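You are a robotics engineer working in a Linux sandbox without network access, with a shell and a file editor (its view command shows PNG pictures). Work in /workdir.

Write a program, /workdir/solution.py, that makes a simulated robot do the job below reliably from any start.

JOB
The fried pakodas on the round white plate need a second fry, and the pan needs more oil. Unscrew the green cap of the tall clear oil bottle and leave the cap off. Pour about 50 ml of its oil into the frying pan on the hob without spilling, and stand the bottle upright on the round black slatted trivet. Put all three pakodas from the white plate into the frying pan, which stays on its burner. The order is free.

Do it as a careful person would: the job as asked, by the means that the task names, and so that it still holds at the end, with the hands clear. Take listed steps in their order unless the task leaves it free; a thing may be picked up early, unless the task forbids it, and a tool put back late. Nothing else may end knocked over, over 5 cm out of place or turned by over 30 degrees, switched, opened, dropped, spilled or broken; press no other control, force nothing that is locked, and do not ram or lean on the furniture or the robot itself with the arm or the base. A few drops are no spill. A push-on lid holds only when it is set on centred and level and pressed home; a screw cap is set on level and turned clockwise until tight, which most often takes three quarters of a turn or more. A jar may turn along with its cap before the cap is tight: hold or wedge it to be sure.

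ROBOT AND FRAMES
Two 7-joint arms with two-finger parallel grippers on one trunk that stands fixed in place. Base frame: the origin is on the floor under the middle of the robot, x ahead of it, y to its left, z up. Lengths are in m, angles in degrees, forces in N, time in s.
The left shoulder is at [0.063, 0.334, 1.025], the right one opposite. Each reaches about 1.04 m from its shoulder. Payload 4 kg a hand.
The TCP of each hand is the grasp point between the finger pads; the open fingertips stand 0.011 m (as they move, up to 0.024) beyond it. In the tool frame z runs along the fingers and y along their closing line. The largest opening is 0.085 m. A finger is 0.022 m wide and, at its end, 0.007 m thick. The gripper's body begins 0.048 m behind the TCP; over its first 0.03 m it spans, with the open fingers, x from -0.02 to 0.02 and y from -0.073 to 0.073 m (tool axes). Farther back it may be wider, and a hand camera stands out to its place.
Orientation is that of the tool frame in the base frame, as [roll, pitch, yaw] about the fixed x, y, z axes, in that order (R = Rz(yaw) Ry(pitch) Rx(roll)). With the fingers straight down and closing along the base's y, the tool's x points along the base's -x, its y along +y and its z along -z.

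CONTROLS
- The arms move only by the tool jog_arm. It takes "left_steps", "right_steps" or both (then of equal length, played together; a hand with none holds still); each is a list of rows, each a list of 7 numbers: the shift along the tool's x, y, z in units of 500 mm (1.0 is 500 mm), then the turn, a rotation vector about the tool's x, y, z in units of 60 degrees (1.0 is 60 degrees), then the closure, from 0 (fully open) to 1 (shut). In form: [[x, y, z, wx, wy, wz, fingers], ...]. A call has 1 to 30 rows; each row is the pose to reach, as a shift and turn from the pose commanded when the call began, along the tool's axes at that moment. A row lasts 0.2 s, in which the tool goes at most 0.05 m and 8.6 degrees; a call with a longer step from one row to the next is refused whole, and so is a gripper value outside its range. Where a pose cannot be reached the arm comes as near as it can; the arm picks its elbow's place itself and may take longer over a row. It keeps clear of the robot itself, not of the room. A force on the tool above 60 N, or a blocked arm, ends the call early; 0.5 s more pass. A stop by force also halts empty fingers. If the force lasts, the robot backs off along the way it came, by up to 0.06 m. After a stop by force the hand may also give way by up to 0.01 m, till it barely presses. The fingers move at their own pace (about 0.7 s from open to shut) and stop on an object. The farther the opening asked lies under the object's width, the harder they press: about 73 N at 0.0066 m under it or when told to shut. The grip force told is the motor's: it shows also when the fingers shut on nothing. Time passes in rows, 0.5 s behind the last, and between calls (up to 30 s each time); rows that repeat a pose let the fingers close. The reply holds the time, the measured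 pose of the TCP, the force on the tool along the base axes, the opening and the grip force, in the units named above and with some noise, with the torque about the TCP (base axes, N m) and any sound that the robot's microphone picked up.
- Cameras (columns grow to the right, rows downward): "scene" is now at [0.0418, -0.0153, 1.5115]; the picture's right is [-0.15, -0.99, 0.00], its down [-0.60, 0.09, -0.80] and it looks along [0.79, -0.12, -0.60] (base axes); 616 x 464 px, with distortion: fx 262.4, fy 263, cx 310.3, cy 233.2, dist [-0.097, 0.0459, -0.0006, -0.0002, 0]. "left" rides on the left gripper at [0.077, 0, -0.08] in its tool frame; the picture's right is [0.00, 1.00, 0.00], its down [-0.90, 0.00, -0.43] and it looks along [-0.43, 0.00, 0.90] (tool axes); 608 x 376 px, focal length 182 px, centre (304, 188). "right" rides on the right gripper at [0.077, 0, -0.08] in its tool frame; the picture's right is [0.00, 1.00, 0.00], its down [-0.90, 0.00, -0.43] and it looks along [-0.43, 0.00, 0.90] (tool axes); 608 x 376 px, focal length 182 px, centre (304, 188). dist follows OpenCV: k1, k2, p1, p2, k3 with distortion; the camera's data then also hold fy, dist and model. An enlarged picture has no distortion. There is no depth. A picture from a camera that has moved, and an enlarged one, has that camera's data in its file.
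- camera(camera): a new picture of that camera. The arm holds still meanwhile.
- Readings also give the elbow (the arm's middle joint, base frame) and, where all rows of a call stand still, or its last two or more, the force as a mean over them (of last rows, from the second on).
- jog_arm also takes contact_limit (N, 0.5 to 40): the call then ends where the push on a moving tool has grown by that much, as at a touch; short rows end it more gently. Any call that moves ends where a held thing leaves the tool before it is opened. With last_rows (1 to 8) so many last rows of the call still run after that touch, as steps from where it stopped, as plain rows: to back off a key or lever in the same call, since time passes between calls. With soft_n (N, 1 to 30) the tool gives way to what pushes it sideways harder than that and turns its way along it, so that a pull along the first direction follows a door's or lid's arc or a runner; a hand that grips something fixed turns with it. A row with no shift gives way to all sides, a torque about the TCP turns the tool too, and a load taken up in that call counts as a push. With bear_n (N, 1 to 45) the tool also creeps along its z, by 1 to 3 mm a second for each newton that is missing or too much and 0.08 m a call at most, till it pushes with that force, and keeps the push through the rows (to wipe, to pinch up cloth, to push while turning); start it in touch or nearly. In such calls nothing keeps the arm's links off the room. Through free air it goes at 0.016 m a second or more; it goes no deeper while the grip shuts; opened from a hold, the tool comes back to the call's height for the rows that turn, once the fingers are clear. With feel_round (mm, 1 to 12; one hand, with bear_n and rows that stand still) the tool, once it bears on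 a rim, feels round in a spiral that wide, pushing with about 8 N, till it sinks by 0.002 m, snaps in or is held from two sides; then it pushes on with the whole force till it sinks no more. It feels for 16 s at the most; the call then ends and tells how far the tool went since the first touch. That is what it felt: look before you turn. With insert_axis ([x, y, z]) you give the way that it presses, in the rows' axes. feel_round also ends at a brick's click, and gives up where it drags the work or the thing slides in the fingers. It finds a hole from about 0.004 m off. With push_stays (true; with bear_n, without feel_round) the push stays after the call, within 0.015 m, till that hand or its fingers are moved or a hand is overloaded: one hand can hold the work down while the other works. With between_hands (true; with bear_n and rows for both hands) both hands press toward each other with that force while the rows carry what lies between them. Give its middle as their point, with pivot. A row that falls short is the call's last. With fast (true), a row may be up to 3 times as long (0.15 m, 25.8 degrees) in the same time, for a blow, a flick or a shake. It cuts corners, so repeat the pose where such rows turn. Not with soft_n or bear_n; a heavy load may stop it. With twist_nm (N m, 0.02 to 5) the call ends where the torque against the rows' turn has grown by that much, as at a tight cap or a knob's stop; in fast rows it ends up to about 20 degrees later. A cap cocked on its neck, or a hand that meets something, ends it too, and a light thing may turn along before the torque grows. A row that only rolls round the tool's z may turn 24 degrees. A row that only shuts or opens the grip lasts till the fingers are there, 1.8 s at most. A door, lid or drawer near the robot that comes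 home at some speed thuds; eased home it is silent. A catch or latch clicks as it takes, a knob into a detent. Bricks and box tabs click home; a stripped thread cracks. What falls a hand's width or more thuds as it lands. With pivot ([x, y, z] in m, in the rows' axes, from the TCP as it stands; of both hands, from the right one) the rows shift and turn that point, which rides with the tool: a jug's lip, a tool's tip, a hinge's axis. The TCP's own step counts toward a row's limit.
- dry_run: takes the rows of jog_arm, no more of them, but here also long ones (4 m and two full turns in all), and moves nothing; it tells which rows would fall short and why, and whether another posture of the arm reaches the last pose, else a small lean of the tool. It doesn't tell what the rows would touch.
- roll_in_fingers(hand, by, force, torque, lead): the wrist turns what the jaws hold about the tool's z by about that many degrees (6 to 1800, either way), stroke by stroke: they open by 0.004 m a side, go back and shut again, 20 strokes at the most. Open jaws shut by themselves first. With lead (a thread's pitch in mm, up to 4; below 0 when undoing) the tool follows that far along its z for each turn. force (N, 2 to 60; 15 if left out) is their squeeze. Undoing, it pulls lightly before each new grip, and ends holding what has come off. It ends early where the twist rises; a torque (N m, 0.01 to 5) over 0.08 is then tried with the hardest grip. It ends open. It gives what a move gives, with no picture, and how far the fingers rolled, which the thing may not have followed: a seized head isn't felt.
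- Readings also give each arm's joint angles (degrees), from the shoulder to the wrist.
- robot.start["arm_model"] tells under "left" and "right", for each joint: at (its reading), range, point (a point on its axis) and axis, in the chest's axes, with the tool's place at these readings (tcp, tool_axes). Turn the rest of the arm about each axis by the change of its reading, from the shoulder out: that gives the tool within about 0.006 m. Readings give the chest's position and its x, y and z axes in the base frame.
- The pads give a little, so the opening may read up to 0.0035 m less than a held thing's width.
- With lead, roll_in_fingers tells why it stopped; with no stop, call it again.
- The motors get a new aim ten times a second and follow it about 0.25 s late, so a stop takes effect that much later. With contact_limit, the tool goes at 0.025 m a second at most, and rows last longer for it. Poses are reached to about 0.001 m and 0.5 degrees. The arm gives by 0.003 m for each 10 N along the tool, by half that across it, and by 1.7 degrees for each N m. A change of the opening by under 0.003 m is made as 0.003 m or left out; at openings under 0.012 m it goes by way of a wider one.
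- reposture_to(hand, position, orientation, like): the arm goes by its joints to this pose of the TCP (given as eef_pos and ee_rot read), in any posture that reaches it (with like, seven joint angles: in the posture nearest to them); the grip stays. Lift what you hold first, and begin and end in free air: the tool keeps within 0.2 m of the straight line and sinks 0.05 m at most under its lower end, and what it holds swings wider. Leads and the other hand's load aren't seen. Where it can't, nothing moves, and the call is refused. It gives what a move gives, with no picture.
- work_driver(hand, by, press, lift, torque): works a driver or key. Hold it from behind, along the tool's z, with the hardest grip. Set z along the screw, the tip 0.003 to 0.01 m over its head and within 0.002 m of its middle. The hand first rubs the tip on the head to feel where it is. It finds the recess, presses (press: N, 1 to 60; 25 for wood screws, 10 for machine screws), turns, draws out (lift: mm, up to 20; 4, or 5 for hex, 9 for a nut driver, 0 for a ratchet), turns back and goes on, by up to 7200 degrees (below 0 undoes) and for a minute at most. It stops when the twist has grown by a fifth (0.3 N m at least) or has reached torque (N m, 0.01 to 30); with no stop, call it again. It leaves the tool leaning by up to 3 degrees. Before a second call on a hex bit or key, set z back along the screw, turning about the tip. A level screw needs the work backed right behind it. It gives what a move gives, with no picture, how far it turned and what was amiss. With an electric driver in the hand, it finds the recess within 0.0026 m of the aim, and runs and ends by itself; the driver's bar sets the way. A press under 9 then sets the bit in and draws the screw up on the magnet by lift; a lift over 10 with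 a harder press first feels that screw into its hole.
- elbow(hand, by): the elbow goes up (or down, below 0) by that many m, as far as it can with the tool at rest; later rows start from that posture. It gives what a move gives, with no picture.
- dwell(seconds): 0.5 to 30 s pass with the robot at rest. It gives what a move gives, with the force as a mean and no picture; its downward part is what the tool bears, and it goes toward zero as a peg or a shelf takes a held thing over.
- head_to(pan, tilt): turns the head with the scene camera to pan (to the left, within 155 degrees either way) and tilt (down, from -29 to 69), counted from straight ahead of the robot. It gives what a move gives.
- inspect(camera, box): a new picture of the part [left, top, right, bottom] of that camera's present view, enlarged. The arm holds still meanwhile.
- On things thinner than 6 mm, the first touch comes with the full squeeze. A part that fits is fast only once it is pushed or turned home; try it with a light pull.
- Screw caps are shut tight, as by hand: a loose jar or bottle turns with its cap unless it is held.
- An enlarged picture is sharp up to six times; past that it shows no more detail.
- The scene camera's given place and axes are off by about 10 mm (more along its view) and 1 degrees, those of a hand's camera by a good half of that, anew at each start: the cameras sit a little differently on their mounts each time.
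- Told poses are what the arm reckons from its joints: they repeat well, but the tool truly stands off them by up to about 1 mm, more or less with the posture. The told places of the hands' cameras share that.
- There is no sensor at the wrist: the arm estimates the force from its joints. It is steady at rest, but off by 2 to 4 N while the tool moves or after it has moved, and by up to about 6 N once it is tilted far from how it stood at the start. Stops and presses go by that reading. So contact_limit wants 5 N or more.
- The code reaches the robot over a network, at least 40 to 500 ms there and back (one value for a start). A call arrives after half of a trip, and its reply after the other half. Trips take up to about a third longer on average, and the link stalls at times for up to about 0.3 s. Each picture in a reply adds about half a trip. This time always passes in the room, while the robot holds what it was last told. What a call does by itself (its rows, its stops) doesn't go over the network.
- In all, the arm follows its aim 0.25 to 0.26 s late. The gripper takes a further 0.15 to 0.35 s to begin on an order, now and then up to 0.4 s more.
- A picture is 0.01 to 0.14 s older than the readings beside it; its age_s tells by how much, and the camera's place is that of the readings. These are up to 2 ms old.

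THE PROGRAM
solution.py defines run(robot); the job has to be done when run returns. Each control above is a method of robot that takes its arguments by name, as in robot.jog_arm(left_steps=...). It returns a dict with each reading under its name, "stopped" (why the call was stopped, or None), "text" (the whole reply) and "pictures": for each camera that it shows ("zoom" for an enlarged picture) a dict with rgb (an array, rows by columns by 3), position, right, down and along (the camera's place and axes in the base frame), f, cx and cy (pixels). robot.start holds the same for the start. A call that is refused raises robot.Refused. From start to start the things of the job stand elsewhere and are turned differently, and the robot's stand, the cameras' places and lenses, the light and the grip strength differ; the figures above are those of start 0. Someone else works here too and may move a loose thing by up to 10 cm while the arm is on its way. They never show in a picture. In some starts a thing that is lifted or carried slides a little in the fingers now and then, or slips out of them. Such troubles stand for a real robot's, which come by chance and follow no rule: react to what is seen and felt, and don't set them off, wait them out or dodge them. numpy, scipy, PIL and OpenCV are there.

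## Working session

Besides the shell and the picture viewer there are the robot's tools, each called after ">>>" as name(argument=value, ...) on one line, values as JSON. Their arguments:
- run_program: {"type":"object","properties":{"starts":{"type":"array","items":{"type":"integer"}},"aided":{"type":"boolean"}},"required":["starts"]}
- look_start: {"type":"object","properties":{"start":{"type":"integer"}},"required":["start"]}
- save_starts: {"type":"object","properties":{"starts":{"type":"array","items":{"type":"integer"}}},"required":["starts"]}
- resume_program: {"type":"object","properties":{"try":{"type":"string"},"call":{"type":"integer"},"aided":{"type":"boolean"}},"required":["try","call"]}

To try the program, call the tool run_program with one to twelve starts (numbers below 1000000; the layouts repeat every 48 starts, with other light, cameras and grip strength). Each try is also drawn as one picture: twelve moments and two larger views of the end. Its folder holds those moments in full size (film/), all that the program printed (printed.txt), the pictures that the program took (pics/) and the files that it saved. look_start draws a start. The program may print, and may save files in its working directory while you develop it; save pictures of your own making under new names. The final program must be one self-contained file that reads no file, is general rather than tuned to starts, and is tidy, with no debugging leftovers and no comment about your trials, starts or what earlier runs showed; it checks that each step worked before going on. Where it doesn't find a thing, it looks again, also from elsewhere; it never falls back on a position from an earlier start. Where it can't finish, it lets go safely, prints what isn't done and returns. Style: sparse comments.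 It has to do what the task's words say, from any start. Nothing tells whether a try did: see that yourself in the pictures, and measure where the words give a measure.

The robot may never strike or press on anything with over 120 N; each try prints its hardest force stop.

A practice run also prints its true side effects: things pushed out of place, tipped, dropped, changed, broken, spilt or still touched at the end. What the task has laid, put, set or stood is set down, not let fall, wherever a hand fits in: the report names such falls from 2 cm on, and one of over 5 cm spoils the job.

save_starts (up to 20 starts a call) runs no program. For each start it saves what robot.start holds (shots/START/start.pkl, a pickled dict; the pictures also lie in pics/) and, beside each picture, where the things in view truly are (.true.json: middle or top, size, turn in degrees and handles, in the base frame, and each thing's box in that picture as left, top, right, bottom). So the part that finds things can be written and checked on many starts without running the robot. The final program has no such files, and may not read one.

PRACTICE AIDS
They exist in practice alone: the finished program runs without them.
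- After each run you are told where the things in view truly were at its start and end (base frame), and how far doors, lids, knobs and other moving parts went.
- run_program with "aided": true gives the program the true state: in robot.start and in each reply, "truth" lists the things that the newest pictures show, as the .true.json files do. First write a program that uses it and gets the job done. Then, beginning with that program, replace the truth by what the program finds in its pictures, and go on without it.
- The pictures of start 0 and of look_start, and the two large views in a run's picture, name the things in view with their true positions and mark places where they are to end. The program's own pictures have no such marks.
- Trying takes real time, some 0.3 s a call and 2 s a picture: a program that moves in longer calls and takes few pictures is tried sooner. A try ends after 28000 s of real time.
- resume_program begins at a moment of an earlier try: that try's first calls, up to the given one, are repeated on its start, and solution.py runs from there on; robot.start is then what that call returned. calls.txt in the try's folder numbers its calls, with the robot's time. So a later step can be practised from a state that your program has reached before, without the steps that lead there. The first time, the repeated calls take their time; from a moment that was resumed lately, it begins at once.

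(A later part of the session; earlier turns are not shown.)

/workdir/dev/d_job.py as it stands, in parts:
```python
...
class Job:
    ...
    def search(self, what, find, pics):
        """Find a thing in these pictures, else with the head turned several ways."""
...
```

>>> run_program(starts=[1,3,5,18,24,33,6,10,15,21,36,43], aided=true)

```text
start 1: the program crashed; ended at 486 s after 281 calls; force stops 0; side effects: oil bottle tipped; pakoda broken; pakoda broken; oil bottle is still touched; picture: runs/018_start1/film.png
truly, at the start (base frame, m): sunflower oil bottle middle [0.449, -0.299, 1.006], turned 147.0 degrees; frying pan middle [0.804, -0.126, 0.948], turned -114.0 degrees; trivet top [0.471, -0.018, 0.888], turned -108.0 degrees; pakoda middle [0.485, 0.27, 0.889], turned -90.0 degrees; pakoda middle [0.485, 0.19, 0.888], turned -90.0 degrees; pakoda middle [0.55, 0.23, 0.889], turned -90.0 degrees; lid middle [0.449, -0.299, 1.137], turned 147.0 degrees; side plate middle [0.51, 0.23, 0.88], turned -90.0 degrees; trivet middle [0.471, -0.018, 0.879], turned -108.0 degrees
truly, at the end (base frame, m): sunflower oil bottle middle [0.867, 0.094, 1.022], turned 170.0 degrees; frying pan middle [0.804, -0.126, 0.948], turned -114.0 degrees; trivet top [0.471, -0.018, 0.888], turned -108.0 degrees; pakoda middle [0.485, 0.27, 0.889], turned -90.0 degrees; pakoda middle [0.845, -0.086, 0.932], turned -11.0 degrees; pakoda middle [0.549, 0.232, 0.889], turned -84.0 degrees; large burner crown middle [0.826, -0.037, 0.895], turned -90.0 degrees; left pan support middle [0.957, -0.036, 0.903], turned -90.0 degrees; medium burner cap middle [1.061, -0.03, 0.906], turned -90.0 degrees; medium burner crown middle [1.061, -0.03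, 0.895], turned -90.0 degrees; batter bowl middle [0.78, 0.405, 0.911], turned -90.0 degrees; small steel plate middle [1.015, 0.385, 0.879], turned -90.0 degrees; lid middle [0.45, -0.299, 0.879], turned -33.0 degrees; side plate middle [0.51, 0.23, 0.88], turned -90.0 degrees; back left knob middle [0.688, -0.428, 0.904], turned to 0.0 degrees (shut 0.0, open 160.0); front left knob middle [0.688, -0.35, 0.904], turned to 160.0 degrees (shut 0.0, open 160.0)
truly, parts that move: back left knob turns from 0 (shut) to 160 (open) degrees: 0 at the start, 0 to 0 on the way, 0 at the end; front left knob turns from 0 (shut) to 160 (open) degrees: 160 at the start, 160 to 160 on the way, 160 at the end; middle knob turns from 0 (shut) to 160 (open) degrees: 0 at the start, 0 to 0 on the way, 0 at the end; back right knob turns from 0 (shut) to 160 (open) degrees: 0 at the start, 0 to 0 on the way, 0 at the end; top drawer slides from 0 (shut) to 475 (open) mm: 0 at the start, 0 to 0 on the way, 0 at the end; left hob cupboard door turns from 0 (shut) to 108 (open) degrees: 0 at the start, 0 to 0 on the way, 0 at the end; front right knob turns from 0 (shut) to 160 (open) degrees: 0 at the start, 0 to 0 on the way, 0 at the end
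Traceback (most recent call last):
  File "solution.py", line 1059, in run
    job.pour()
    ~~~~~~~~^^
  File "solution.py", line 1013, in pour
    back = tilts[-5]
           ~~~~~^^^^
IndexError: list index out of range

start 3: the program ran to its end; ended at 593 s after 346 calls; force stops 0; side effects: pakoda broken; picture: runs/018_start3/film.png
truly, at the start (base frame, m): sunflower oil bottle middle [0.415, -0.327, 1.006], turned -111.0 degrees; frying pan middle [0.804, -0.126, 0.948], turned -114.0 degrees; trivet top [0.547, -0.062, 0.888], turned -119.0 degrees; pakoda middle [0.485, 0.27, 0.889], turned -90.0 degrees; pakoda middle [0.485, 0.19, 0.888], turned -90.0 degrees; pakoda middle [0.55, 0.23, 0.889], turned -90.0 degrees; lid middle [0.415, -0.327, 1.137], turned -111.0 degrees; side plate middle [0.51, 0.23, 0.88], turned -90.0 degrees; trivet middle [0.547, -0.062, 0.879], turned -119.0 degrees
truly, at the end (base frame, m): sunflower oil bottle middle [0.545, -0.064, 1.024], turned -70.0 degrees; frying pan middle [0.804, -0.126, 0.948], turned -114.0 degrees; trivet top [0.547, -0.062, 0.888], turned -119.0 degrees; pakoda middle [0.493, 0.282, 0.888], turned -103.0 degrees; pakoda middle [0.867, -0.029, 0.932], turned -14.0 degrees; pakoda middle [0.845, -0.085, 0.932], turned -28.0 degrees; trivet middle [0.547, -0.062, 0.879], turned -119.0 degrees; side plate middle [0.509, 0.232, 0.88], turned -91.0 degrees; lid middle [0.415, -0.329, 0.879], turned 69.0 degrees; large burner cap middle [0.826, -0.037, 0.905], turned -90.0 degrees; large burner crown middle [0.826, -0.037, 0.895], turned -90.0 degrees; back left knob middle [0.688, -0.428, 0.904], turned to 0.0 degrees (shut 0.0, open 160.0); front left knob middle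 [0.688, -0.35, 0.904], turned to 160.0 degrees (shut 0.0, open 160.0); middle knob middle [0.688, -0.506, 0.904], turned to 0.0 degrees (shut 0.0, open 160.0)
truly, parts that move: back left knob turns from 0 (shut) to 160 (open) degrees: 0 at the start, 0 to 0 on the way, 0 at the end; front left knob turns from 0 (shut) to 160 (open) degrees: 160 at the start, 160 to 160 on the way, 160 at the end; middle knob turns from 0 (shut) to 160 (open) degrees: 0 at the start, 0 to 0 on the way, 0 at the end; back right knob turns from 0 (shut) to 160 (open) degrees: 0 at the start, 0 to 0 on the way, 0 at the end; top drawer slides from 0 (shut) to 475 (open) mm: 0 at the start, 0 to 0 on the way, 0 at the end; left hob cupboard door turns from 0 (shut) to 108 (open) degrees: 0 at the start, 0 to 0 on the way, 0 at the end; front right knob turns from 0 (shut) to 160 (open) degrees: 0 at the start, 0 to 0 on the way, 0 at the end

start 5: the program ran to its end; ended at 674 s after 435 calls; force stops 0; side effects: pakoda broken; picture: runs/018_start5/film.png
truly, at the start (base frame, m): sunflower oil bottle middle [0.549, -0.44, 1.006], turned 31.0 degrees; frying pan middle [0.804, -0.176, 0.948], turned -114.0 degrees; trivet top [0.514, -0.198, 0.888], turned 71.0 degrees; pakoda middle [0.485, 0.22, 0.889], turned -90.0 degrees; pakoda middle [0.485, 0.14, 0.888], turned -90.0 degrees; pakoda middle [0.55, 0.18, 0.889], turned -90.0 degrees; lid middle [0.549, -0.44, 1.137], turned 31.0 degrees; side plate middle [0.51, 0.18, 0.88], turned -90.0 degrees
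truly, at the end (base frame, m): sunflower oil bottle middle [0.514, -0.198, 1.024], turned 20.0 degrees; frying pan middle [0.804, -0.176, 0.948], turned -114.0 degrees; pakoda middle [0.499, 0.137, 0.887], turned -115.0 degrees; pakoda middle [0.845, -0.134, 0.932], turned -28.0 degrees; trivet middle [0.514, -0.198, 0.879], turned 71.0 degrees; side plate middle [0.508, 0.178, 0.88], turned -90.0 degrees; lid middle [0.5, -0.431, 0.879], turned -143.0 degrees; large burner cap middle [0.826, -0.087, 0.905], turned -90.0 degrees; large burner crown middle [0.826, -0.087, 0.895], turned -90.0 degrees; front left knob middle [0.688, -0.4, 0.904], turned to 160.0 degrees (shut 0.0, open 160.0); back left knob middle [0.688, -0.478, 0.904], turned to 0.0 degrees (shut 0.0, open 160.0); middle knob middle [0.688, -0.556, 0.904], turned to 0.0 degrees (shut 0.0, open 160.0)
truly, parts that move: front left knob turns from 0 (shut) to 160 (open) degrees: 160 at the start, 160 to 160 on the way, 160 at the end; back left knob turns from 0 (shut) to 160 (open) degrees: 0 at the start, 0 to 0 on the way, 0 at the end; middle knob turns from 0 (shut) to 160 (open) degrees: 0 at the start, 0 to 0 on the way, 0 at the end; top drawer slides from 0 (shut) to 475 (open) mm: 0 at the start, 0 to 0 on the way, 0 at the end; left hob cupboard door turns from 0 (shut) to 108 (open) degrees: 0 at the start, 0 to 0 on the way, 0 at the end; back right knob turns from 0 (shut) to 160 (open) degrees: 0 at the start, 0 to 0 on the way, 0 at the end; front right knob turns from 0 (shut) to 160 (open) degrees: 0 at the start, 0 to 0 on the way, 0 at the end

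start 18: the program ran to its end; ended at 527 s after 353 calls; force stops 0; side effects: pakoda broken; picture: runs/018_start18/film.png
truly, at the start (base frame, m): sunflower oil bottle middle [0.525, -0.524, 1.006], turned 152.0 degrees; frying pan middle [0.804, -0.176, 0.948], turned -114.0 degrees; trivet top [0.511, -0.071, 0.888], turned 34.0 degrees; pakoda middle [0.485, 0.22, 0.889], turned -90.0 degrees; pakoda middle [0.485, 0.14, 0.888], turned -90.0 degrees; pakoda middle [0.55, 0.18, 0.889], turned -90.0 degrees; lid middle [0.525, -0.524, 1.137], turned 152.0 degrees; side plate middle [0.51, 0.18, 0.88], turned -90.0 degrees; trivet middle [0.511, -0.071, 0.879], turned 34.0 degrees
truly, at the end (base frame, m): sunflower oil bottle middle [0.512, -0.071, 1.024], turned 114.0 degrees; frying pan middle [0.804, -0.176, 0.948], turned -114.0 degrees; trivet top [0.511, -0.071, 0.888], turned 34.0 degrees; pakoda middle [0.81, -0.081, 0.932], turned -20.0 degrees; pakoda middle [0.834, -0.131, 0.932], turned -21.0 degrees; side plate middle [0.509, 0.18, 0.88], turned -91.0 degrees; trivet middle [0.511, -0.071, 0.879], turned 34.0 degrees; lid middle [0.481, -0.512, 0.879], turned -28.0 degrees; large burner cap middle [0.826, -0.087, 0.905], turned -90.0 degrees; large burner crown middle [0.826, -0.087, 0.895], turned -90.0 degrees; front left knob middle [0.688, -0.4, 0.904], turned to 160.0 degrees (shut 0.0, open 160.0); back left knob middle [0.688, -0.478, 0.904], turned to 0.0 degrees (shut 0.0, open 160.0); batter bowl middle [0.78, 0.355, 0.911], turned -90.0 degrees; middle knob middle [0.688, -0.556, 0.904], turned to 0.0 degrees (shut 0.0, open 160.0)
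truly, parts that move: front left knob turns from 0 (shut) to 160 (open) degrees: 160 at the start, 160 to 160 on the way, 160 at the end; back left knob turns from 0 (shut) to 160 (open) degrees: 0 at the start, 0 to 0 on the way, 0 at the end; middle knob turns from 0 (shut) to 160 (open) degrees: 0 at the start, 0 to 0 on the way, 0 at the end; top drawer slides from 0 (shut) to 475 (open) mm: 0 at the start, 0 to 0 on the way, 0 at the end; left hob cupboard door turns from 0 (shut) to 108 (open) degrees: 0 at the start, 0 to 0 on the way, 0 at the end; back right knob turns from 0 (shut) to 160 (open) degrees: 0 at the start, 0 to 0 on the way, 0 at the end; front right knob turns from 0 (shut) to 160 (open) degrees: 0 at the start, 0 to 0 on the way, 0 at the end

start 24: the program ran to its end; ended at 613 s after 380 calls; force stops 0; side effects: pakoda broken; pakoda broken; picture: runs/018_start24/film.png
truly, at the start (base frame, m): sunflower oil bottle middle [0.456, -0.384, 1.006], turned 51.0 degrees; frying pan middle [0.854, -0.126, 0.948], turned -114.0 degrees; trivet top [0.6, -0.029, 0.888], turned 37.0 degrees; pakoda middle [0.535, 0.27, 0.889], turned -90.0 degrees; pakoda middle [0.535, 0.19, 0.888], turned -90.0 degrees; pakoda middle [0.6, 0.23, 0.889], turned -90.0 degrees; lid middle [0.456, -0.384, 1.137], turned 51.0 degrees; side plate middle [0.56, 0.23, 0.88], turned -90.0 degrees
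truly, at the end (base frame, m): sunflower oil bottle middle [0.6, -0.029, 1.024], turned 17.0 degrees; frying pan middle [0.854, -0.126, 0.948], turned -114.0 degrees; pakoda middle [0.534, 0.269, 0.889], turned -90.0 degrees; pakoda middle [0.543, 0.193, 0.887], turned -99.0 degrees; pakoda middle [0.904, -0.089, 0.932], turned -118.0 degrees; side plate middle [0.559, 0.229, 0.88], turned -90.0 degrees; trivet middle [0.6, -0.029, 0.879], turned 37.0 degrees; lid middle [0.458, -0.385, 0.879], turned -130.0 degrees; large burner cap middle [0.876, -0.037, 0.905], turned -90.0 degrees; large burner crown middle [0.876, -0.037, 0.895], turned -90.0 degrees; batter bowl middle [0.83, 0.405, 0.911], turned -90.0 degrees
truly, parts that move: front left knob turns from 0 (shut) to 160 (open) degrees: 160 at the start, 160 to 160 on the way, 160 at the end; back left knob turns from 0 (shut) to 160 (open) degrees: 0 at the start, 0 to 0 on the way, 0 at the end; middle knob turns from 0 (shut) to 160 (open) degrees: 0 at the start, 0 to 0 on the way, 0 at the end; back right knob turns from 0 (shut) to 160 (open) degrees: 0 at the start, 0 to 0 on the way, 0 at the end; top drawer slides from 0 (shut) to 475 (open) mm: 0 at the start, 0 to 0 on the way, 0 at the end; left hob cupboard door turns from 0 (shut) to 108 (open) degrees: 0 at the start, 0 to 0 on the way, 0 at the end; front right knob turns from 0 (shut) to 160 (open) degrees: 0 at the start, 0 to 0 on the way, 0 at the end

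start 33: the program ran to its end; ended at 490 s after 296 calls; force stops 0; side effects: pakoda broken; pakoda broken; picture: runs/018_start33/film.png
truly, at the start (base frame, m): sunflower oil bottle middle [0.355, -0.407, 1.006], turned 57.0 degrees; frying pan middle [0.754, -0.076, 0.948], turned -114.0 degrees; trivet top [0.476, -0.221, 0.888], turned 21.0 degrees; pakoda middle [0.435, 0.32, 0.889], turned -90.0 degrees; pakoda middle [0.435, 0.24, 0.888], turned -90.0 degrees; pakoda middle [0.5, 0.28, 0.889], turned -90.0 degrees; lid middle [0.355, -0.407, 1.137], turned 57.0 degrees; trivet middle [0.476, -0.221, 0.879], turned 21.0 degrees; side plate middle [0.46, 0.28, 0.88], turned -90.0 degrees
truly, at the end (base frame, m): sunflower oil bottle middle [0.475, -0.221, 1.024], turned 114.0 degrees; frying pan middle [0.754, -0.076, 0.948], turned -114.0 degrees; pakoda middle [0.759, 0.016, 0.932], turned -20.0 degrees; pakoda middle [0.813, 0.021, 0.932], turned -17.0 degrees; trivet middle [0.476, -0.221, 0.879], turned 21.0 degrees; front left knob middle [0.638, -0.3, 0.904], turned to 160.0 degrees (shut 0.0, open 160.0); lid middle [0.357, -0.409, 0.879], turned -120.0 degrees; back left knob middle [0.638, -0.378, 0.904], turned to 0.0 degrees (shut 0.0, open 160.0); large burner crown middle [0.776, 0.013, 0.895], turned -90.0 degrees; side plate middle [0.459, 0.279, 0.88], turned -90.0 degrees; middle knob middle [0.638, -0.456, 0.904], turned to 0.0 degrees (shut 0.0, open 160.0); back right knob middle [0.638, -0.534, 0.904], turned to 0.0 degrees (shut 0.0, open 160.0); front right knob middle [0.638, -0.612, 0.904], turned to 0.0 degrees (shut 0.0, open 160.0)
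truly, parts that move: middle knob turns from 0 (shut) to 160 (open) degrees: 0 at the start, 0 to 0 on the way, 0 at the end; back left knob turns from 0 (shut) to 160 (open) degrees: 0 at the start, 0 to 0 on the way, 0 at the end; back right knob turns from 0 (shut) to 160 (open) degrees: 0 at the start, 0 to 0 on the way, 0 at the end; front left knob turns from 0 (shut) to 160 (open) degrees: 160 at the start, 160 to 160 on the way, 160 at the end; front right knob turns from 0 (shut) to 160 (open) degrees: 0 at the start, 0 to 0 on the way, 0 at the end; top drawer slides from 0 (shut) to 475 (open) mm: 0 at the start, 0 to 0 on the way, 0 at the end; left hob cupboard door turns from 0 (shut) to 108 (open) degrees: 0 at the start, 0 to 0 on the way, 0 at the end

start 6: the program ran to its end; ended at 545 s after 280 calls; force stops 0; side effects: pakoda broken; picture: runs/018_start6/film.png
truly, at the start (base frame, m): sunflower oil bottle middle [0.647, -0.511, 1.006], turned -68.0 degrees; frying pan middle [0.854, -0.176, 0.948], turned -114.0 degrees; trivet top [0.595, -0.267, 0.888], turned -177.0 degrees; pakoda middle [0.535, 0.22, 0.889], turned -90.0 degrees; pakoda middle [0.535, 0.14, 0.888], turned -90.0 degrees; pakoda middle [0.6, 0.18, 0.889], turned -90.0 degrees; lid middle [0.647, -0.511, 1.137], turned -68.0 degrees; side plate middle [0.56, 0.18, 0.88], turned -90.0 degrees
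truly, at the end (base frame, m): sunflower oil bottle middle [0.594, -0.269, 1.024], turned -68.0 degrees; frying pan middle [0.854, -0.176, 0.948], turned -114.0 degrees; pakoda middle [0.602, 0.183, 0.889], turned -86.0 degrees; trivet middle [0.595, -0.267, 0.879], turned -177.0 degrees; side plate middle [0.56, 0.18, 0.88], turned -90.0 degrees; large burner cap middle [0.876, -0.087, 0.905], turned -90.0 degrees; front left knob middle [0.738, -0.4, 0.904], turned to 160.0 degrees (shut 0.0, open 160.0); large burner crown middle [0.876, -0.087, 0.895], turned -90.0 degrees; lid middle [0.489, -0.471, 0.879], turned 111.0 degrees; back left knob middle [0.738, -0.478, 0.904], turned to 0.0 degrees (shut 0.0, open 160.0)
truly, parts that move: front left knob turns from 0 (shut) to 160 (open) degrees: 160 at the start, 160 to 160 on the way, 160 at the end; back left knob turns from 0 (shut) to 160 (open) degrees: 0 at the start, 0 to 0 on the way, 0 at the end; middle knob turns from 0 (shut) to 160 (open) degrees: 0 at the start, 0 to 0 on the way, 0 at the end; top drawer slides from 0 (shut) to 475 (open) mm: 0 at the start, 0 to 0 on the way, 0 at the end; left hob cupboard door turns from 0 (shut) to 108 (open) degrees: 0 at the start, 0 to 0 on the way, 0 at the end; front right knob turns from 0 (shut) to 160 (open) degrees: 0 at the start, 0 to 0 on the way, 0 at the end; back right knob turns from 0 (shut) to 160 (open) degrees: 0 at the start, 0 to 0 on the way, 0 at the end

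start 10: the program ran to its end; ended at 668 s after 385 calls; force stops 0; side effects: pakoda broken; pakoda broken; picture: runs/018_start10/film.png
truly, at the start (base frame, m): sunflower oil bottle middle [0.416, -0.265, 1.006], turned -13.0 degrees; frying pan middle [0.804, -0.076, 0.948], turned -114.0 degrees; trivet top [0.543, -0.018, 0.888], turned -27.0 degrees; pakoda middle [0.485, 0.32, 0.889], turned -90.0 degrees; pakoda middle [0.485, 0.24, 0.888], turned -90.0 degrees; pakoda middle [0.55, 0.28, 0.889], turned -90.0 degrees; lid middle [0.416, -0.265, 1.137], turned -13.0 degrees; side plate middle [0.51, 0.28, 0.88], turned -90.0 degrees; trivet middle [0.543, -0.018, 0.879], turned -27.0 degrees
truly, at the end (base frame, m): sunflower oil bottle middle [0.54, -0.017, 1.024], turned 24.0 degrees; frying pan middle [0.804, -0.076, 0.948], turned -114.0 degrees; pakoda middle [0.464, 0.325, 0.885], turned -103.0 degrees; pakoda middle [0.834, -0.031, 0.932], turned -14.0 degrees; pakoda middle [0.871, 0.02, 0.932], turned -27.0 degrees; trivet middle [0.543, -0.018, 0.879], turned -27.0 degrees; side plate middle [0.504, 0.282, 0.88], turned -89.0 degrees; large burner cap middle [0.826, 0.013, 0.905], turned -90.0 degrees; large burner crown middle [0.826, 0.013, 0.895], turned -90.0 degrees; lid middle [0.416, -0.266, 0.879], turned 165.0 degrees; middle knob middle [0.688, -0.456, 0.904], turned to 0.0 degrees (shut 0.0, open 160.0); back left knob middle [0.688, -0.378, 0.904], turned to 0.0 degrees (shut 0.0, open 160.0); back right knob middle [0.688, -0.534, 0.904], turned to 0.0 degrees (shut 0.0, open 160.0); front left knob middle [0.688, -0.3, 0.904], turned to 160.0 degrees (shut 0.0, open 160.0)
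truly, parts that move: middle knob turns from 0 (shut) to 160 (open) degrees: 0 at the start, 0 to 0 on the way, 0 at the end; back left knob turns from 0 (shut) to 160 (open) degrees: 0 at the start, 0 to 0 on the way, 0 at the end; back right knob turns from 0 (shut) to 160 (open) degrees: 0 at the start, 0 to 0 on the way, 0 at the end; front left knob turns from 0 (shut) to 160 (open) degrees: 160 at the start, 160 to 160 on the way, 160 at the end; front right knob turns from 0 (shut) to 160 (open) degrees: 0 at the start, 0 to 0 on the way, 0 at the end; top drawer slides from 0 (shut) to 475 (open) mm: 0 at the start, 0 to 0 on the way, 0 at the end; left hob cupboard door turns from 0 (shut) to 108 (open) degrees: 0 at the start, 0 to 0 on the way, 0 at the end

start 15: the program ran to its end; ended at 507 s after 261 calls; force stops 0; side effects: pakoda broken; pakoda broken; picture: runs/018_start15/film.png
truly, at the start (base frame, m): sunflower oil bottle middle [0.435, -0.448, 1.006], turned -157.0 degrees; frying pan middle [0.754, -0.126, 0.948], turned -114.0 degrees; trivet top [0.438, -0.259, 0.888], turned -110.0 degrees; pakoda middle [0.435, 0.27, 0.889], turned -90.0 degrees; pakoda middle [0.435, 0.19, 0.888], turned -90.0 degrees; pakoda middle [0.5, 0.23, 0.889], turned -90.0 degrees; lid middle [0.435, -0.448, 1.137], turned -156.0 degrees; trivet middle [0.438, -0.259, 0.879], turned -110.0 degrees; side plate middle [0.46, 0.23, 0.88], turned -90.0 degrees
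truly, at the end (base frame, m): sunflower oil bottle middle [0.439, -0.26, 1.024], turned -161.0 degrees; frying pan middle [0.754, -0.126, 0.948], turned -114.0 degrees; trivet top [0.438, -0.259, 0.888], turned -110.0 degrees; pakoda middle [0.435, 0.27, 0.889], turned -90.0 degrees; pakoda middle [0.432, 0.196, 0.888], turned -81.0 degrees; pakoda middle [0.501, 0.23, 0.889], turned -87.0 degrees; trivet middle [0.438, -0.259, 0.879], turned -110.0 degrees; lid middle [0.435, -0.449, 0.879], turned 26.0 degrees; front left knob middle [0.638, -0.35, 0.904], turned to 160.0 degrees (shut 0.0, open 160.0); side plate middle [0.46, 0.23, 0.88], turned -90.0 degrees; back left knob middle [0.638, -0.428, 0.904], turned to 0.0 degrees (shut 0.0, open 160.0); middle knob middle [0.638, -0.506, 0.904], turned to 0.0 degrees (shut 0.0, open 160.0); large burner crown middle [0.776, -0.037, 0.895], turned -90.0 degrees; back right knob middle [0.638, -0.584, 0.904], turned to 0.0 degrees (shut 0.0, open 160.0)
truly, parts that move: back left knob turns from 0 (shut) to 160 (open) degrees: 0 at the start, 0 to 0 on the way, 0 at the end; front left knob turns from 0 (shut) to 160 (open) degrees: 160 at the start, 160 to 160 on the way, 160 at the end; middle knob turns from 0 (shut) to 160 (open) degrees: 0 at the start, 0 to 0 on the way, 0 at the end; back right knob turns from 0 (shut) to 160 (open) degrees: 0 at the start, 0 to 0 on the way, 0 at the end; top drawer slides from 0 (shut) to 475 (open) mm: 0 at the start, 0 to 0 on the way, 0 at the end; left hob cupboard door turns from 0 (shut) to 108 (open) degrees: 0 at the start, 0 to 0 on the way, 0 at the end; front right knob turns from 0 (shut) to 160 (open) degrees: 0 at the start, 0 to 0 on the way, 0 at the end

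start 21: the program ran to its end; ended at 553 s after 339 calls; force stops 0; side effects: pakoda broken; pakoda broken; picture: runs/018_start21/film.png
truly, at the start (base frame, m): sunflower oil bottle middle [0.346, -0.367, 1.006], turned 167.0 degrees; frying pan middle [0.754, -0.176, 0.948], turned -114.0 degrees; trivet top [0.452, -0.158, 0.888], turned -174.0 degrees; pakoda middle [0.435, 0.22, 0.889], turned -90.0 degrees; pakoda middle [0.435, 0.14, 0.888], turned -90.0 degrees; pakoda middle [0.5, 0.18, 0.889], turned -90.0 degrees; lid middle [0.346, -0.367, 1.137], turned 167.0 degrees; trivet middle [0.452, -0.158, 0.879], turned -174.0 degrees; side plate middle [0.46, 0.18, 0.88], turned -90.0 degrees
truly, at the end (base frame, m): sunflower oil bottle middle [0.451, -0.16, 1.024], turned -170.0 degrees; frying pan middle [0.754, -0.176, 0.948], turned -114.0 degrees; trivet top [0.452, -0.158, 0.888], turned -174.0 degrees; pakoda middle [0.761, -0.079, 0.932], turned -26.0 degrees; pakoda middle [0.821, -0.084, 0.931], turned -19.0 degrees; pakoda middle [0.789, -0.134, 0.932], turned -34.0 degrees; trivet middle [0.452, -0.158, 0.879], turned -174.0 degrees; side plate middle [0.458, 0.179, 0.88], turned -90.0 degrees; lid middle [0.347, -0.367, 0.879], turned -13.0 degrees; large burner cap middle [0.776, -0.087, 0.905], turned -90.0 degrees; large burner crown middle [0.776, -0.087, 0.895], turned -90.0 degrees; front left knob middle [0.638, -0.4, 0.904], turned to 160.0 degrees (shut 0.0, open 160.0); back left knob middle [0.638, -0.478, 0.904], turned to 0.0 degrees (shut 0.0, open 160.0); middle knob middle [0.638, -0.556, 0.904], turned to 0.0 degrees (shut 0.0, open 160.0); back right knob middle [0.638, -0.634, 0.904],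 turned to 0.0 degrees (shut 0.0, open 160.0)
truly, parts that move: front left knob turns from 0 (shut) to 160 (open) degrees: 160 at the start, 160 to 160 on the way, 160 at the end; back left knob turns from 0 (shut) to 160 (open) degrees: 0 at the start, 0 to 0 on the way, 0 at the end; middle knob turns from 0 (shut) to 160 (open) degrees: 0 at the start, 0 to 0 on the way, 0 at the end; back right knob turns from 0 (shut) to 160 (open) degrees: 0 at the start, 0 to 0 on the way, 0 at the end; top drawer slides from 0 (shut) to 475 (open) mm: 0 at the start, 0 to 0 on the way, 0 at the end; left hob cupboard door turns from 0 (shut) to 108 (open) degrees: 0 at the start, 0 to 0 on the way, 0 at the end

start 36: the program ran to its end; ended at 729 s after 396 calls; force stops 0; side effects: pakoda broken; pakoda broken; picture: runs/018_start36/film.png
truly, at the start (base frame, m): sunflower oil bottle middle [0.564, -0.453, 1.006], turned -72.0 degrees; frying pan middle [0.854, -0.176, 0.948], turned -114.0 degrees; trivet top [0.581, -0.123, 0.888], turned -113.0 degrees; pakoda middle [0.535, 0.22, 0.889], turned -90.0 degrees; pakoda middle [0.535, 0.14, 0.888], turned -90.0 degrees; pakoda middle [0.6, 0.18, 0.889], turned -90.0 degrees; lid middle [0.564, -0.453, 1.137], turned -72.0 degrees; side plate middle [0.56, 0.18, 0.88], turned -90.0 degrees
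truly, at the end (base frame, m): sunflower oil bottle middle [0.582, -0.123, 1.024], turned -66.0 degrees; frying pan middle [0.854, -0.176, 0.948], turned -114.0 degrees; pakoda middle [0.92, -0.081, 0.933], turned -17.0 degrees; pakoda middle [0.533, 0.139, 0.887], turned -104.0 degrees; pakoda middle [0.909, -0.141, 0.932], turned -34.0 degrees; trivet middle [0.581, -0.123, 0.879], turned -113.0 degrees; side plate middle [0.558, 0.18, 0.88], turned -89.0 degrees; lid middle [0.5, -0.429, 0.879], turned 111.0 degrees; large burner cap middle [0.876, -0.087, 0.905], turned -90.0 degrees; large burner crown middle [0.876, -0.087, 0.895], turned -90.0 degrees
truly, parts that move: front left knob turns from 0 (shut) to 160 (open) degrees: 160 at the start, 160 to 160 on the way, 160 at the end; back left knob turns from 0 (shut) to 160 (open) degrees: 0 at the start, 0 to 0 on the way, 0 at the end; middle knob turns from 0 (shut) to 160 (open) degrees: 0 at the start, 0 to 0 on the way, 0 at the end; top drawer slides from 0 (shut) to 475 (open) mm: 0 at the start, 0 to 0 on the way, 0 at the end; left hob cupboard door turns from 0 (shut) to 108 (open) degrees: 0 at the start, 0 to 0 on the way, 0 at the end; back right knob turns from 0 (shut) to 160 (open) degrees: 0 at the start, 0 to 0 on the way, 0 at the end; front right knob turns from 0 (shut) to 160 (open) degrees: 0 at the start, 0 to 0 on the way, 0 at the end

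start 43: the program ran to its end; ended at 649 s after 385 calls; force stops 0; side effects: pakoda broken; picture: runs/018_start43/film.png
truly, at the start (base frame, m): sunflower oil bottle middle [0.507, -0.346, 1.006], turned 48.0 degrees; frying pan middle [0.854, -0.076, 0.948], turned -114.0 degrees; trivet top [0.54, -0.05, 0.888], turned 175.0 degrees; pakoda middle [0.535, 0.32, 0.889], turned -90.0 degrees; pakoda middle [0.535, 0.24, 0.888], turned -90.0 degrees; pakoda middle [0.6, 0.28, 0.889], turned -90.0 degrees; lid middle [0.507, -0.346, 1.137], turned 48.0 degrees; trivet middle [0.54, -0.05, 0.879], turned 175.0 degrees
truly, at the end (base frame, m): sunflower oil bottle middle [0.539, -0.049, 1.024], turned 21.0 degrees; frying pan middle [0.854, -0.076, 0.948], turned -114.0 degrees; pakoda middle [0.534, 0.318, 0.889], turned -90.0 degrees; pakoda middle [0.545, 0.244, 0.887], turned -98.0 degrees; pakoda middle [0.907, -0.035, 0.932], turned -30.0 degrees; trivet middle [0.54, -0.05, 0.879], turned 175.0 degrees; side plate middle [0.558, 0.278, 0.88], turned -90.0 degrees; lid middle [0.506, -0.346, 0.879], turned -132.0 degrees; large burner cap middle [0.876, 0.013, 0.905], turned -90.0 degrees; large burner crown middle [0.876, 0.013, 0.895], turned -90.0 degrees
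truly, parts that move: back left knob turns from 0 (shut) to 160 (open) degrees: 0 at the start, 0 to 0 on the way, 0 at the end; front left knob turns from 0 (shut) to 160 (open) degrees: 160 at the start, 160 to 160 on the way, 160 at the end; middle knob turns from 0 (shut) to 160 (open) degrees: 0 at the start, 0 to 0 on the way, 0 at the end; back right knob turns from 0 (shut) to 160 (open) degrees: 0 at the start, 0 to 0 on the way, 0 at the end; top drawer slides from 0 (shut) to 475 (open) mm: 0 at the start, 0 to 0 on the way, 0 at the end; left hob cupboard door turns from 0 (shut) to 108 (open) degrees: 0 at the start, 0 to 0 on the way, 0 at the end; front right knob turns from 0 (shut) to 160 (open) degrees: 0 at the start, 0 to 0 on the way, 0 at the end
```

```bash
cd /workdir/runs; for s in 1 3 5 18 24 33 6 10 15 21 36 43; do echo == $s; grep -E "  grip|lump yaw|over pan|lost|left the" 018_start$s/log.txt | awk '{ if ($3=="grip") { printf "%s>%s/%s ", substr($4,4), substr($5,4), $6; last=$6 } else if ($3=="lump") {printf "\n w%s: ", $7; last=0} else if ($3=="over") printf "| over %s %s", $6,$7; else if ($3=="lost") printf " LOST %s %s",$4,$5; else if ($3=="!") printf "[stop r%s] ", $8; else printf "%s %s", $3,$4 } END {print ""}' | head -6 | cut -c1-260; done
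```

```text
== 1

 w0.0291: 281>291/2.7 271>283/5.5 271>283/5.7 [stop r2] 271>273/0.0 271>273/0.1  LOST 0.0273 0.1
 w0.0330: 320>325/0.1 302>304/0.6 284>283/0.2 266>276/3.2 266>276/1.8 266>276/3.8 [stop r2] 266>273/0.0  LOST 0.0273 0.0
 w0.0257: 247>252/1.8 237>247/3.1 [stop r2] 237>276/0.0 237>237/0.3 237>237/0.0  LOST 0.0237 0.1
 w0.0303: 293>291/0.6 275>276/0.0 257>255/0.1 239>247/1.8 229>244/5.3 229>244/5.7 229>244/6.3 229>244/5.6 | over 0.0244 5.9
 w0.0230: 220>229/1.6 210>224/3.5 210>221/4.1 [stop r2] 210>296/0.0 210>213/0.2  LOST 0.0213 0.8
== 3

 w0.0305: 295>296/0.4 277>284/4.4 277>288/3.7 277>281/9.3 277>288/2.2 | over 0.0288 2.7
 w0.0339: 329>328/0.1 311>316/0.0 293>296/0.1 275>281/1.0 265>268/11.7 265>276/2.8 265>276/2.4 265>272/4.0 | over 0.0272 4.6
 w0.0314: 304>3/0.4 286>291/0.0 268>281/2.2 258>268/6.3 [stop r2] 258>264/0.0 258>264/0.0 258>264/0.0  LOST 0.0264 0.1
 w0.0280: 270>272/0.5 252>252/0.1 234>236/0.5 216>228/4.9 [stop r2] 216>248/6.9 216>22/0.2 216>22/0.0  LOST 0.022 0.1
 w0.0258: 248>252/0.1 230>232/0.0 212>212/0.0 
== 5

 w0.0307: 297>295/0.1 279>293/1.4 269>283/5.8 269>283/5.8 269>283/6.1 269>283/6.8 | over 0.0283 6.2
 w0.0344: 334>331/0.0 316>312/0.4 298>304/0.0 280>283/0.0 262>276/3.6 262>271/5.1 [stop r2] 262>244/1.1 262>264/0.0  LOST 0.0264 0.1
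 w0.0314: 304>304/0.1 286>283/0.1 268>264/0.1 250>256/0.1 232>236/10.6 [stop r2] 232>232/0.9 232>232/0.0 232>232/0.0  LOST 0.0232 0.1
 w0.0301: 291>288/0.0 273>271/0.6 255>26/0.0 237>24/0.0 219>228/1.5 [stop r2] 209>295/0.0 
 w0.0289: 279>283/0.0 261>264/0.0 243>244/0.1 225>223/0.0 207>211/1.9 
== 18

 w0.0301: 
 w0.0333: 323>325/0.4 305>304/0.1 287>283/0.7 269>279/1.6 259>272/6.2 259>272/6.2 259>272/5.9 259>268/9.8 | over 0.0268 9.6
 w0.0299: 289>283/5.3 289>296/0.1 289>296/0.4 289>293/1.0 | over 0.0293 1.1
 w0.0309: 299>3/0.6 281>279/0.3 263>272/4.5 263>276/2.4 263>272/4.0 [stop r2] 263>268/0.3  LOST 0.0264 0.0
 w0.0276: 266>264/0.6 248>253/0.2 230>236/0.9 220>232/2.5 210>228/7.4 210>228/6.9 210>228/6.8 210>228/6.3 | over 0.0228 7.0
== 24

 w0.0308: 298>301/3.0 298>297/0.2 298>297/0.3 298>297/0.3  LOST 0.0297 0.4
 w0.0310: 300>304/0.3 282>29/1.4 [stop r2] 272>273/0.2 254>252/0.1 236>245/2.8 226>241/4.6 226>241/5.1 [stop r2] 226>269/1.5 226>227/0.1  LOST 0.0227 0.1
 w0.0340: 330>333/0.0 312>311/0.1 294>29/0.3 276>28/1.7 266>273/2.9 [stop r2] 256>252/0.0 238>245/0.0 220>227/1.2 [stop r2] 210>297/0.0 
 w0.0283: 273>273/0.0 255>252/0.4 237>231/0.0 219>224/0.0 201>203/0.0 
 w0.0278: 268>269/0.0 250>248/0.4 232>227/0.1 214>206/0.1 
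== 33

 w0.0310: 300>305/0.6 282>289/2.2 [stop r2] 272>273/0.1 254>251/0.0 236>243/3.2 236>248/2.2 236>248/1.6 236>243/3.4 | over 0.0243 3.2
 w0.0347: 337>343/0.1 319>324/0.0 301>305/0.3 283>284/0.3 265>275/3.2 265>275/2.6 265>273/4.4 265>275/2.5 | over 0.0275 3.1
 w0.0322: 312>316/0.6 294>292/0.1 276>275/0.9 266>275/2.8 [stop r2] 256>259/0.1 238>24/0.0 220>227/2.4 210>219/10.2 210>224/5.2 210>224/6.8 210>224/7.4 | over 0.0224 7.4
== 6

 w0.0311: 301>304/0.1 283>291/1.8 273>289/3.9 273>283/4.4 [stop r2] 273>276/0.1 273>276/0.0  LOST 0.0276 0.1
 w0.0272: 262>265/0.6 244>252/1.4 [stop r2] 234>268/1.2 224>224/0.3 206>216/3.9 [stop r2] 206>208/0.0 206>213/0.7 206>213/0.0  LOST 0.0213 0.1
== 10

 w0.0287: 277>289/4.2 277>278/9.9 277>289/2.8 [stop r2] 277>278/0.1  LOST 0.0278 0.0
 w0.0320: 310>311/0.3 292>292/0.2 274>278/1.7 264>266/11.0 264>266/9.5 264>274/4.6 264>266/10.3 | over 0.0266 10.1
 w0.0250: 240>252/4.6 240>244/8.7 240>252/2.3 240>248/4.3 | over 0.0248 4.3
 w0.0297: 287>292/0.1 269>278/1.5 [stop r2] 259>263/0.0 241>244/0.0 223>229/1.6 [stop r2] 213>229/2.9 203>207/0.3 
 w0.0242: 232>237/0.5 214>211/0.1 
== 15

 w0.0300: 290>296/0.1 [stop r2] 272>272/0.0 254>256/0.4 236>244/2.9 [stop r2] 226>256/1.8 216>216/1.1 206>216/2.8 
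 w0.0327: 317>32/0.6 299>3/0.5 281>284/0.4 263>272/4.0 263>272/5.3 [stop r2] 263>264/0.1 263>264/0.1  LOST 0.0264 0.1
== 21

 w0.0296: 286>289/1.4 276>289/3.5 276>286/5.7 276>289/3.6 276>279/8.6 | over 0.0279 8.8
 w0.0324: 314>32/0.2 296>299/0.5 278>279/0.6 260>272/5.0 260>272/6.7 [stop r2] 260>255/0.1 260>255/0.1  LOST 0.0255 0.0
 w0.0286: 276>272/0.1 258>252/0.1 240>245/0.0 222>228/8.4 222>231/4.4 222>224/11.6 222>224/10.8 | over 0.0224 10.8
 w0.0303: 293>292/0.4 275>275/0.8 265>272/3.2 265>265/10.0 [stop r2] 265>265/0.1 265>265/0.1  LOST 0.0265 0.1
 w0.0274: 
== 36

 w0.0301: 291>296/0.1 273>289/3.9 273>283/5.3 [stop r2] 273>276/0.0 273>276/0.1  LOST 0.0276 0.1
 w0.0337: 327>333/0.1 309>312/0.1 291>293/0.1 273>276/1.3 [stop r2] 263>264/0.2 245>243/0.3 227>236/4.4 [stop r2] 227>308/0.1 227>224/0.1 227>224/0.1  LOST 0.0224 0.0
 w0.0287: 277>283/0.0 259>268/0.2 241>239/0.0 223>228/0.0 [stop r2] 205>207/0.3 
 w0.0280: 
 w0.0280: 270>272/0.1 252>253/0.2 234>232/0.1 216>213/0.0 
== 43

 w0.0304: 294>297/1.0 284>297/3.8 284>297/4.5 284>288/7.8 284>288/8.1 | over 0.0285 5.6
 w0.0339: 329>333/0.1 311>312/0.1 293>291/0.3 275>276/1.4 265>276/3.4 265>273/4.2 [stop r2] 265>264/0.1 265>267/0.0  LOST 0.0267 0.1
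 w0.0308: 298>3/0.1 280>279/0.7 262>261/0.1 244>243/1.4 234>24/2.0 224>213/46.7 224>219/0.0 224>219/0.0 224>219/0.0  LOST 0.0219 0.0
 w0.0283: 273>276/0.0 255>252/0.4 237>237/0.3 219>216/0.9 209>216/2.8 
 w0.0282: 272>273/0.1 254>252/0.5 236>231/0.1 218>225/0.0 [stop r2] 200>285/0.0 
```

```bash
cd /workdir/runs; for s in 1 15 36 43; do echo == $s; grep -E "  grip|left the" 018_start$s/log.txt | cut -c1-62 | head -24 | tr '\n' ';' | sed 's/jog_arm stopped in//g; s/(left hand): the[a-z ]*//g; s/   */ /g'; echo; done; sed -n 33,46p 018_start1/calls.txt | tr '\n' ';'
```

```text
== 1
[35 71.1] grip 0.0281 0.0291 2.7;[37 74.2] grip 0.0271 0.0283 5.5;[39 76.9] grip 0.0271 0.0283 5.7;[41 80.1] ! row 2 ;[41 80.1] grip 0.0271 0.0273 0.0;[43 82.8] grip 0.0271 0.0273 0.1;[60 112.1] grip 0.0320 0.0325 0.1;[62 114.6] grip 0.0302 0.0304 0.6;[64 117.1] grip 0.0284 0.0283 0.2;[66 120.0] grip 0.0266 0.0276 3.2;[68 122.7] grip 0.0266 0.0276 1.8;[70 125.2] grip 0.0266 0.0276 3.8;[72 128.5] ! row 2 ;[72 128.5] grip 0.0266 0.0273 0.0;[89 157.5] grip 0.0247 0.0252 1.8;[91 160.2] grip 0.0237 0.0247 3.1;[93 163.7] ! row 2 ;[93 163.7] grip 0.0237 0.0276 0.0;[95 166.4] grip 0.0237 0.0237 0.3;[97 169.1] grip 0.0237 0.0237 0.0;[120 210.4] grip 0.0293 0.0291 0.6;[122 213.5] grip 0.0275 0.0276 0.0;[124 216.0] grip 0.0257 0.0255 0.1;[126 218.5] grip 0.0239 0.0247 1.8;
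== 15
[35 85.8] grip 0.0290 0.0296 0.1;[37 89.8] ! row 2 ;[37 89.8] grip 0.0272 0.0272 0.0;[39 93.1] grip 0.0254 0.0256 0.4;[41 96.4] grip 0.0236 0.0244 2.9;[43 100.1] ! row 2 ;[43 100.1] grip 0.0226 0.0256 1.8;[45 103.5] grip 0.0216 0.0216 1.1;[47 106.6] grip 0.0206 0.0216 2.8;[64 140.2] grip 0.0317 0.032 0.6;[66 143.5] grip 0.0299 0.03 0.5;[68 146.8] grip 0.0281 0.0284 0.4;[70 150.3] grip 0.0263 0.0272 4.0;[72 153.6] grip 0.0263 0.0272 5.3;[74 157.4] ! row 2 ;[74 157.4] grip 0.0263 0.0264 0.1;[76 160.9] grip 0.0263 0.0264 0.1;
== 36
[35 78.7] grip 0.0291 0.0296 0.1;[37 82.0] grip 0.0273 0.0289 3.9;[39 85.2] grip 0.0273 0.0283 5.3;[41 89.0] ! row 2 ;[41 89.0] grip 0.0273 0.0276 0.0;[43 92.0] grip 0.0273 0.0276 0.1;[66 139.9] grip 0.0327 0.0333 0.1;[68 143.1] grip 0.0309 0.0312 0.1;[70 146.4] grip 0.0291 0.0293 0.1;[72 149.5] grip 0.0273 0.0276 1.3;[74 153.2] ! row 2 ;[74 153.2] grip 0.0263 0.0264 0.2;[76 156.5] grip 0.0245 0.0243 0.3;[78 159.6] grip 0.0227 0.0236 4.4;[80 163.7] ! row 2 ;[80 163.7] grip 0.0227 0.0308 0.1;[82 167.0] grip 0.0227 0.0224 0.1;[84 170.2] grip 0.0227 0.0224 0.1;[101 204.4] grip 0.0277 0.0283 0.0;[103 208.4] grip 0.0259 0.0268 0.2;[105 211.7] grip 0.0241 0.0239 0.0;[107 215.1] grip 0.0223 0.0228 0.0;[109 218.6] ! row 2 ;[109 218.6] grip 0.0205 0.0207 0.3;
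== 43
[35 75.8] grip 0.0294 0.0297 1.0;[37 78.7] grip 0.0284 0.0297 3.8;[39 81.4] grip 0.0284 0.0297 4.5;[41 84.1] grip 0.0284 0.0288 7.8;[43 87.1] grip 0.0284 0.0288 8.1;[68 130.3] grip 0.0329 0.0333 0.1;[70 133.2] grip 0.0311 0.0312 0.1;[72 136.2] grip 0.0293 0.0291 0.3;[74 138.9] grip 0.0275 0.0276 1.4;[76 141.8] grip 0.0265 0.0276 3.4;[78 144.8] grip 0.0265 0.0273 4.2;[80 148.3] ! row 2 ;[80 148.3] grip 0.0265 0.0264 0.1;[82 151.2] grip 0.0265 0.0267 0.0;[99 183.0] grip 0.0298 0.03 0.1;[101 186.0] grip 0.0280 0.0279 0.7;[103 188.9] grip 0.0262 0.0261 0.1;[105 191.8] grip 0.0244 0.0243 1.4;[107 194.8] grip 0.0234 0.024 2.0;[109 197.7] grip 0.0224 0.0213 46.7;[111 200.4] grip 0.0224 0.0219 0.0;[113 203.3] grip 0.0224 0.0219 0.0;[115 206.3] grip 0.0224 0.0219 0.0;[132 238.3] grip 0.0273 0.0276 0.0;
33 68.8 s jog_arm;34 69.5 s jog_arm;35 71.1 s jog_arm;36 72.9 s jog_arm;37 74.2 s jog_arm;38 75.6 s jog_arm;39 76.9 s jog_arm;40 78.1 s jog_arm;41 80.1 s jog_arm;42 81.5 s jog_arm;43 82.8 s jog_arm;44 84.4 s jog_arm;45 85.9 s jog_arm;46 86.9 s jog_arm;
```

```bash
cd /workdir/runs; for s in 1 3 5 18 24 33 6 10 15 21 36 43; do echo -n "$s: "; grep -E "\] (body|roll|in hand|facing|cap down|hover|stood|trivet)" 018_start$s/log.txt | python3 -c "
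import sys,re
for l in sys.stdin:
    w=l.split()
    if w[2]=='body': print('%s>%s/%s'%(w[3][3:],w[4][3:],w[5]),end=' ')
    if w[2]=='roll': print('roll',l.split(']')[2].split()[2:4],end=' ')
    if w[2]=='in':
        m=re.search(r'hand ([a-z ]+) (\S+) (\S+) \(array\(\[(.*)\]\), (\S+), (\S+)\)',l)
        if m and m[1] in('gripped','at pan','poured','hover'): print('|',m[1],m[2][3:],m[3],[round(float(x)) for x in m[4].split(',')],m[5],end=' ')
    if w[2]=='hover': print('hover',l.split('err mm')[-1].split('true')[0].strip()[-20:],end=' ')
    if w[2]=='stood': print('stood',w[-1],end=' ')
print()"; done; grep -h "  ! " 018_start*/log.txt | grep -v "changed by as much\|held thing left\|come off" | cut -c1-200 | head
```

```text
1: 76>78/8.6 75>775/12.0 74>772/15.4 73>767/20.4 | gripped 767 20.4 [37, -1, -2] 0 roll ['0.0767', '20.8'] | at pan 767 20.1 [37, -1, -1] 0 
3: 76>775/10.4 75>772/14.6 74>768/20.2 73>765/24.1 | gripped 765 24.1 [37, 0, -1] 0 roll ['0.0765', '23.5'] | at pan 765 23.5 [37, 0, 0] 0 | poured 768 24.1 [36, 0, 0] 87 | hover 765 23.3 [36, 0, -1] 0 hover [-2.806  0.315] stood ] 
5: 76>78/9.6 75>772/16.7 74>768/19.8 73>76/28.8 | gripped 76 28.8 [37, 1, -2] 0 roll ['0.076', '28.5'] | at pan 76 28.7 [37, 1, -1] 0 | poured 764 28.3 [38, 0, -1] 87 | hover 76 28.7 [34, 1, -4] 1 hover 4] hover trivet None stood 0.003] 
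18: 76>781/11.1 75>775/13.5 74>768/19.7 73>768/24.5 | gripped 768 24.5 [36, 0, 1] 1 roll ['0.0764', '24.4'] | at pan 764 22.9 [27, 0, -1] 1 | poured 764 23.4 [27, 0, -1] 88 | hover 764 23.4 [22, 0, -2] 1 hover [0.032 1.795] stood 0.015] 
24: 76>777/10.5 75>777/13.2 74>766/19.3 73>763/24.6 | gripped 763 24.6 [37, -1, -1] 0 roll ['0.0763', '24.2'] | at pan 763 24.7 [36, -1, -1] 1 | poured 763 24.8 [37, 0, -2] 87 | hover 763 24.1 [34, 0, -3] 1 hover [-0.428  1.121] stood 0.002] 
33: 76>775/9.7 75>772/13.4 74>767/18.4 73>759/27.1 | gripped 759 27.1 [36, 0, 0] 0 roll ['0.0759', '27.7'] | at pan 759 27.6 [36, -1, -1] 0 | poured 759 27.3 [26, -1, -3] 86 | hover 759 26.5 [28, -1, -4] 1 hover [-1.126  1.134] stood ] 
6: 76>78/9.1 75>775/12.6 74>772/16.1 73>767/21.9 | gripped 767 21.9 [37, 0, -1] 0 roll ['0.0767', '22.0'] | at pan 767 21.8 [37, 0, -1] 0 | poured 767 21.7 [37, 0, -1] 86 | hover 767 22.1 [36, 0, -1] 0 hover 2] hover trivet None stood 0.] 
10: 76>777/10.6 75>773/13.4 74>77/21.0 73>762/26.5 | gripped 762 26.5 [37, 0, -1] 0 roll ['0.0762', '26.6'] | at pan 762 26.2 [37, 1, -1] 0 | poured 762 27.0 [37, -1, -1] 86 | hover 759 24.8 [37, 0, -2] 0 hover [-1.194  0.188] stood 0.] 
15: 76>852/0.1 75>772/16.7 74>768/22.4 73>76/30.4 | gripped 76 30.4 [37, -1, 1] 0 roll ['0.076', '30.6'] | at pan 76 30.3 [36, -1, 1] 0 | poured 76 30.2 [36, -1, 0] 88 | hover 76 30.2 [37, -1, 0] 0 hover 8] hover trivet None stood ] 
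21: 76>775/10.4 75>768/18.6 74>765/27.3 73>762/28.8 | gripped 762 28.8 [37, 0, -1] 0 roll ['0.0762', '29.3'] | at pan 762 29.9 [36, -1, 0] 1 | poured 762 29.8 [36, 1, -1] 87 | hover 762 29.4 [37, -1, -1] 0 hover 3] hover trivet None stood -0.] 
36: 76>781/9.1 75>771/16.8 74>771/18.5 73>764/27.5 | gripped 764 27.5 [37, 1, 0] 0 roll ['0.0764', '26.9'] | at pan 76 26.7 [31, 0, -3] 1 | poured 76 26.8 [25, -1, -4] 86 | hover 76 26.1 [21, 0, -5] 2 hover [-0.183  0.818] stood 0.017] 
43: 76>777/9.8 75>777/12.6 74>771/17.2 73>768/23.0 | gripped 768 23.0 [37, 0, -1] 0 roll ['0.0765', '22.5'] | at pan 765 22.2 [36, 0, -1] 0 | poured 768 23.0 [38, 0, -1] 87 | hover 765 22.5 [37, 0, 0] 0 hover [-0.583  2.513] stood -0.] 
```

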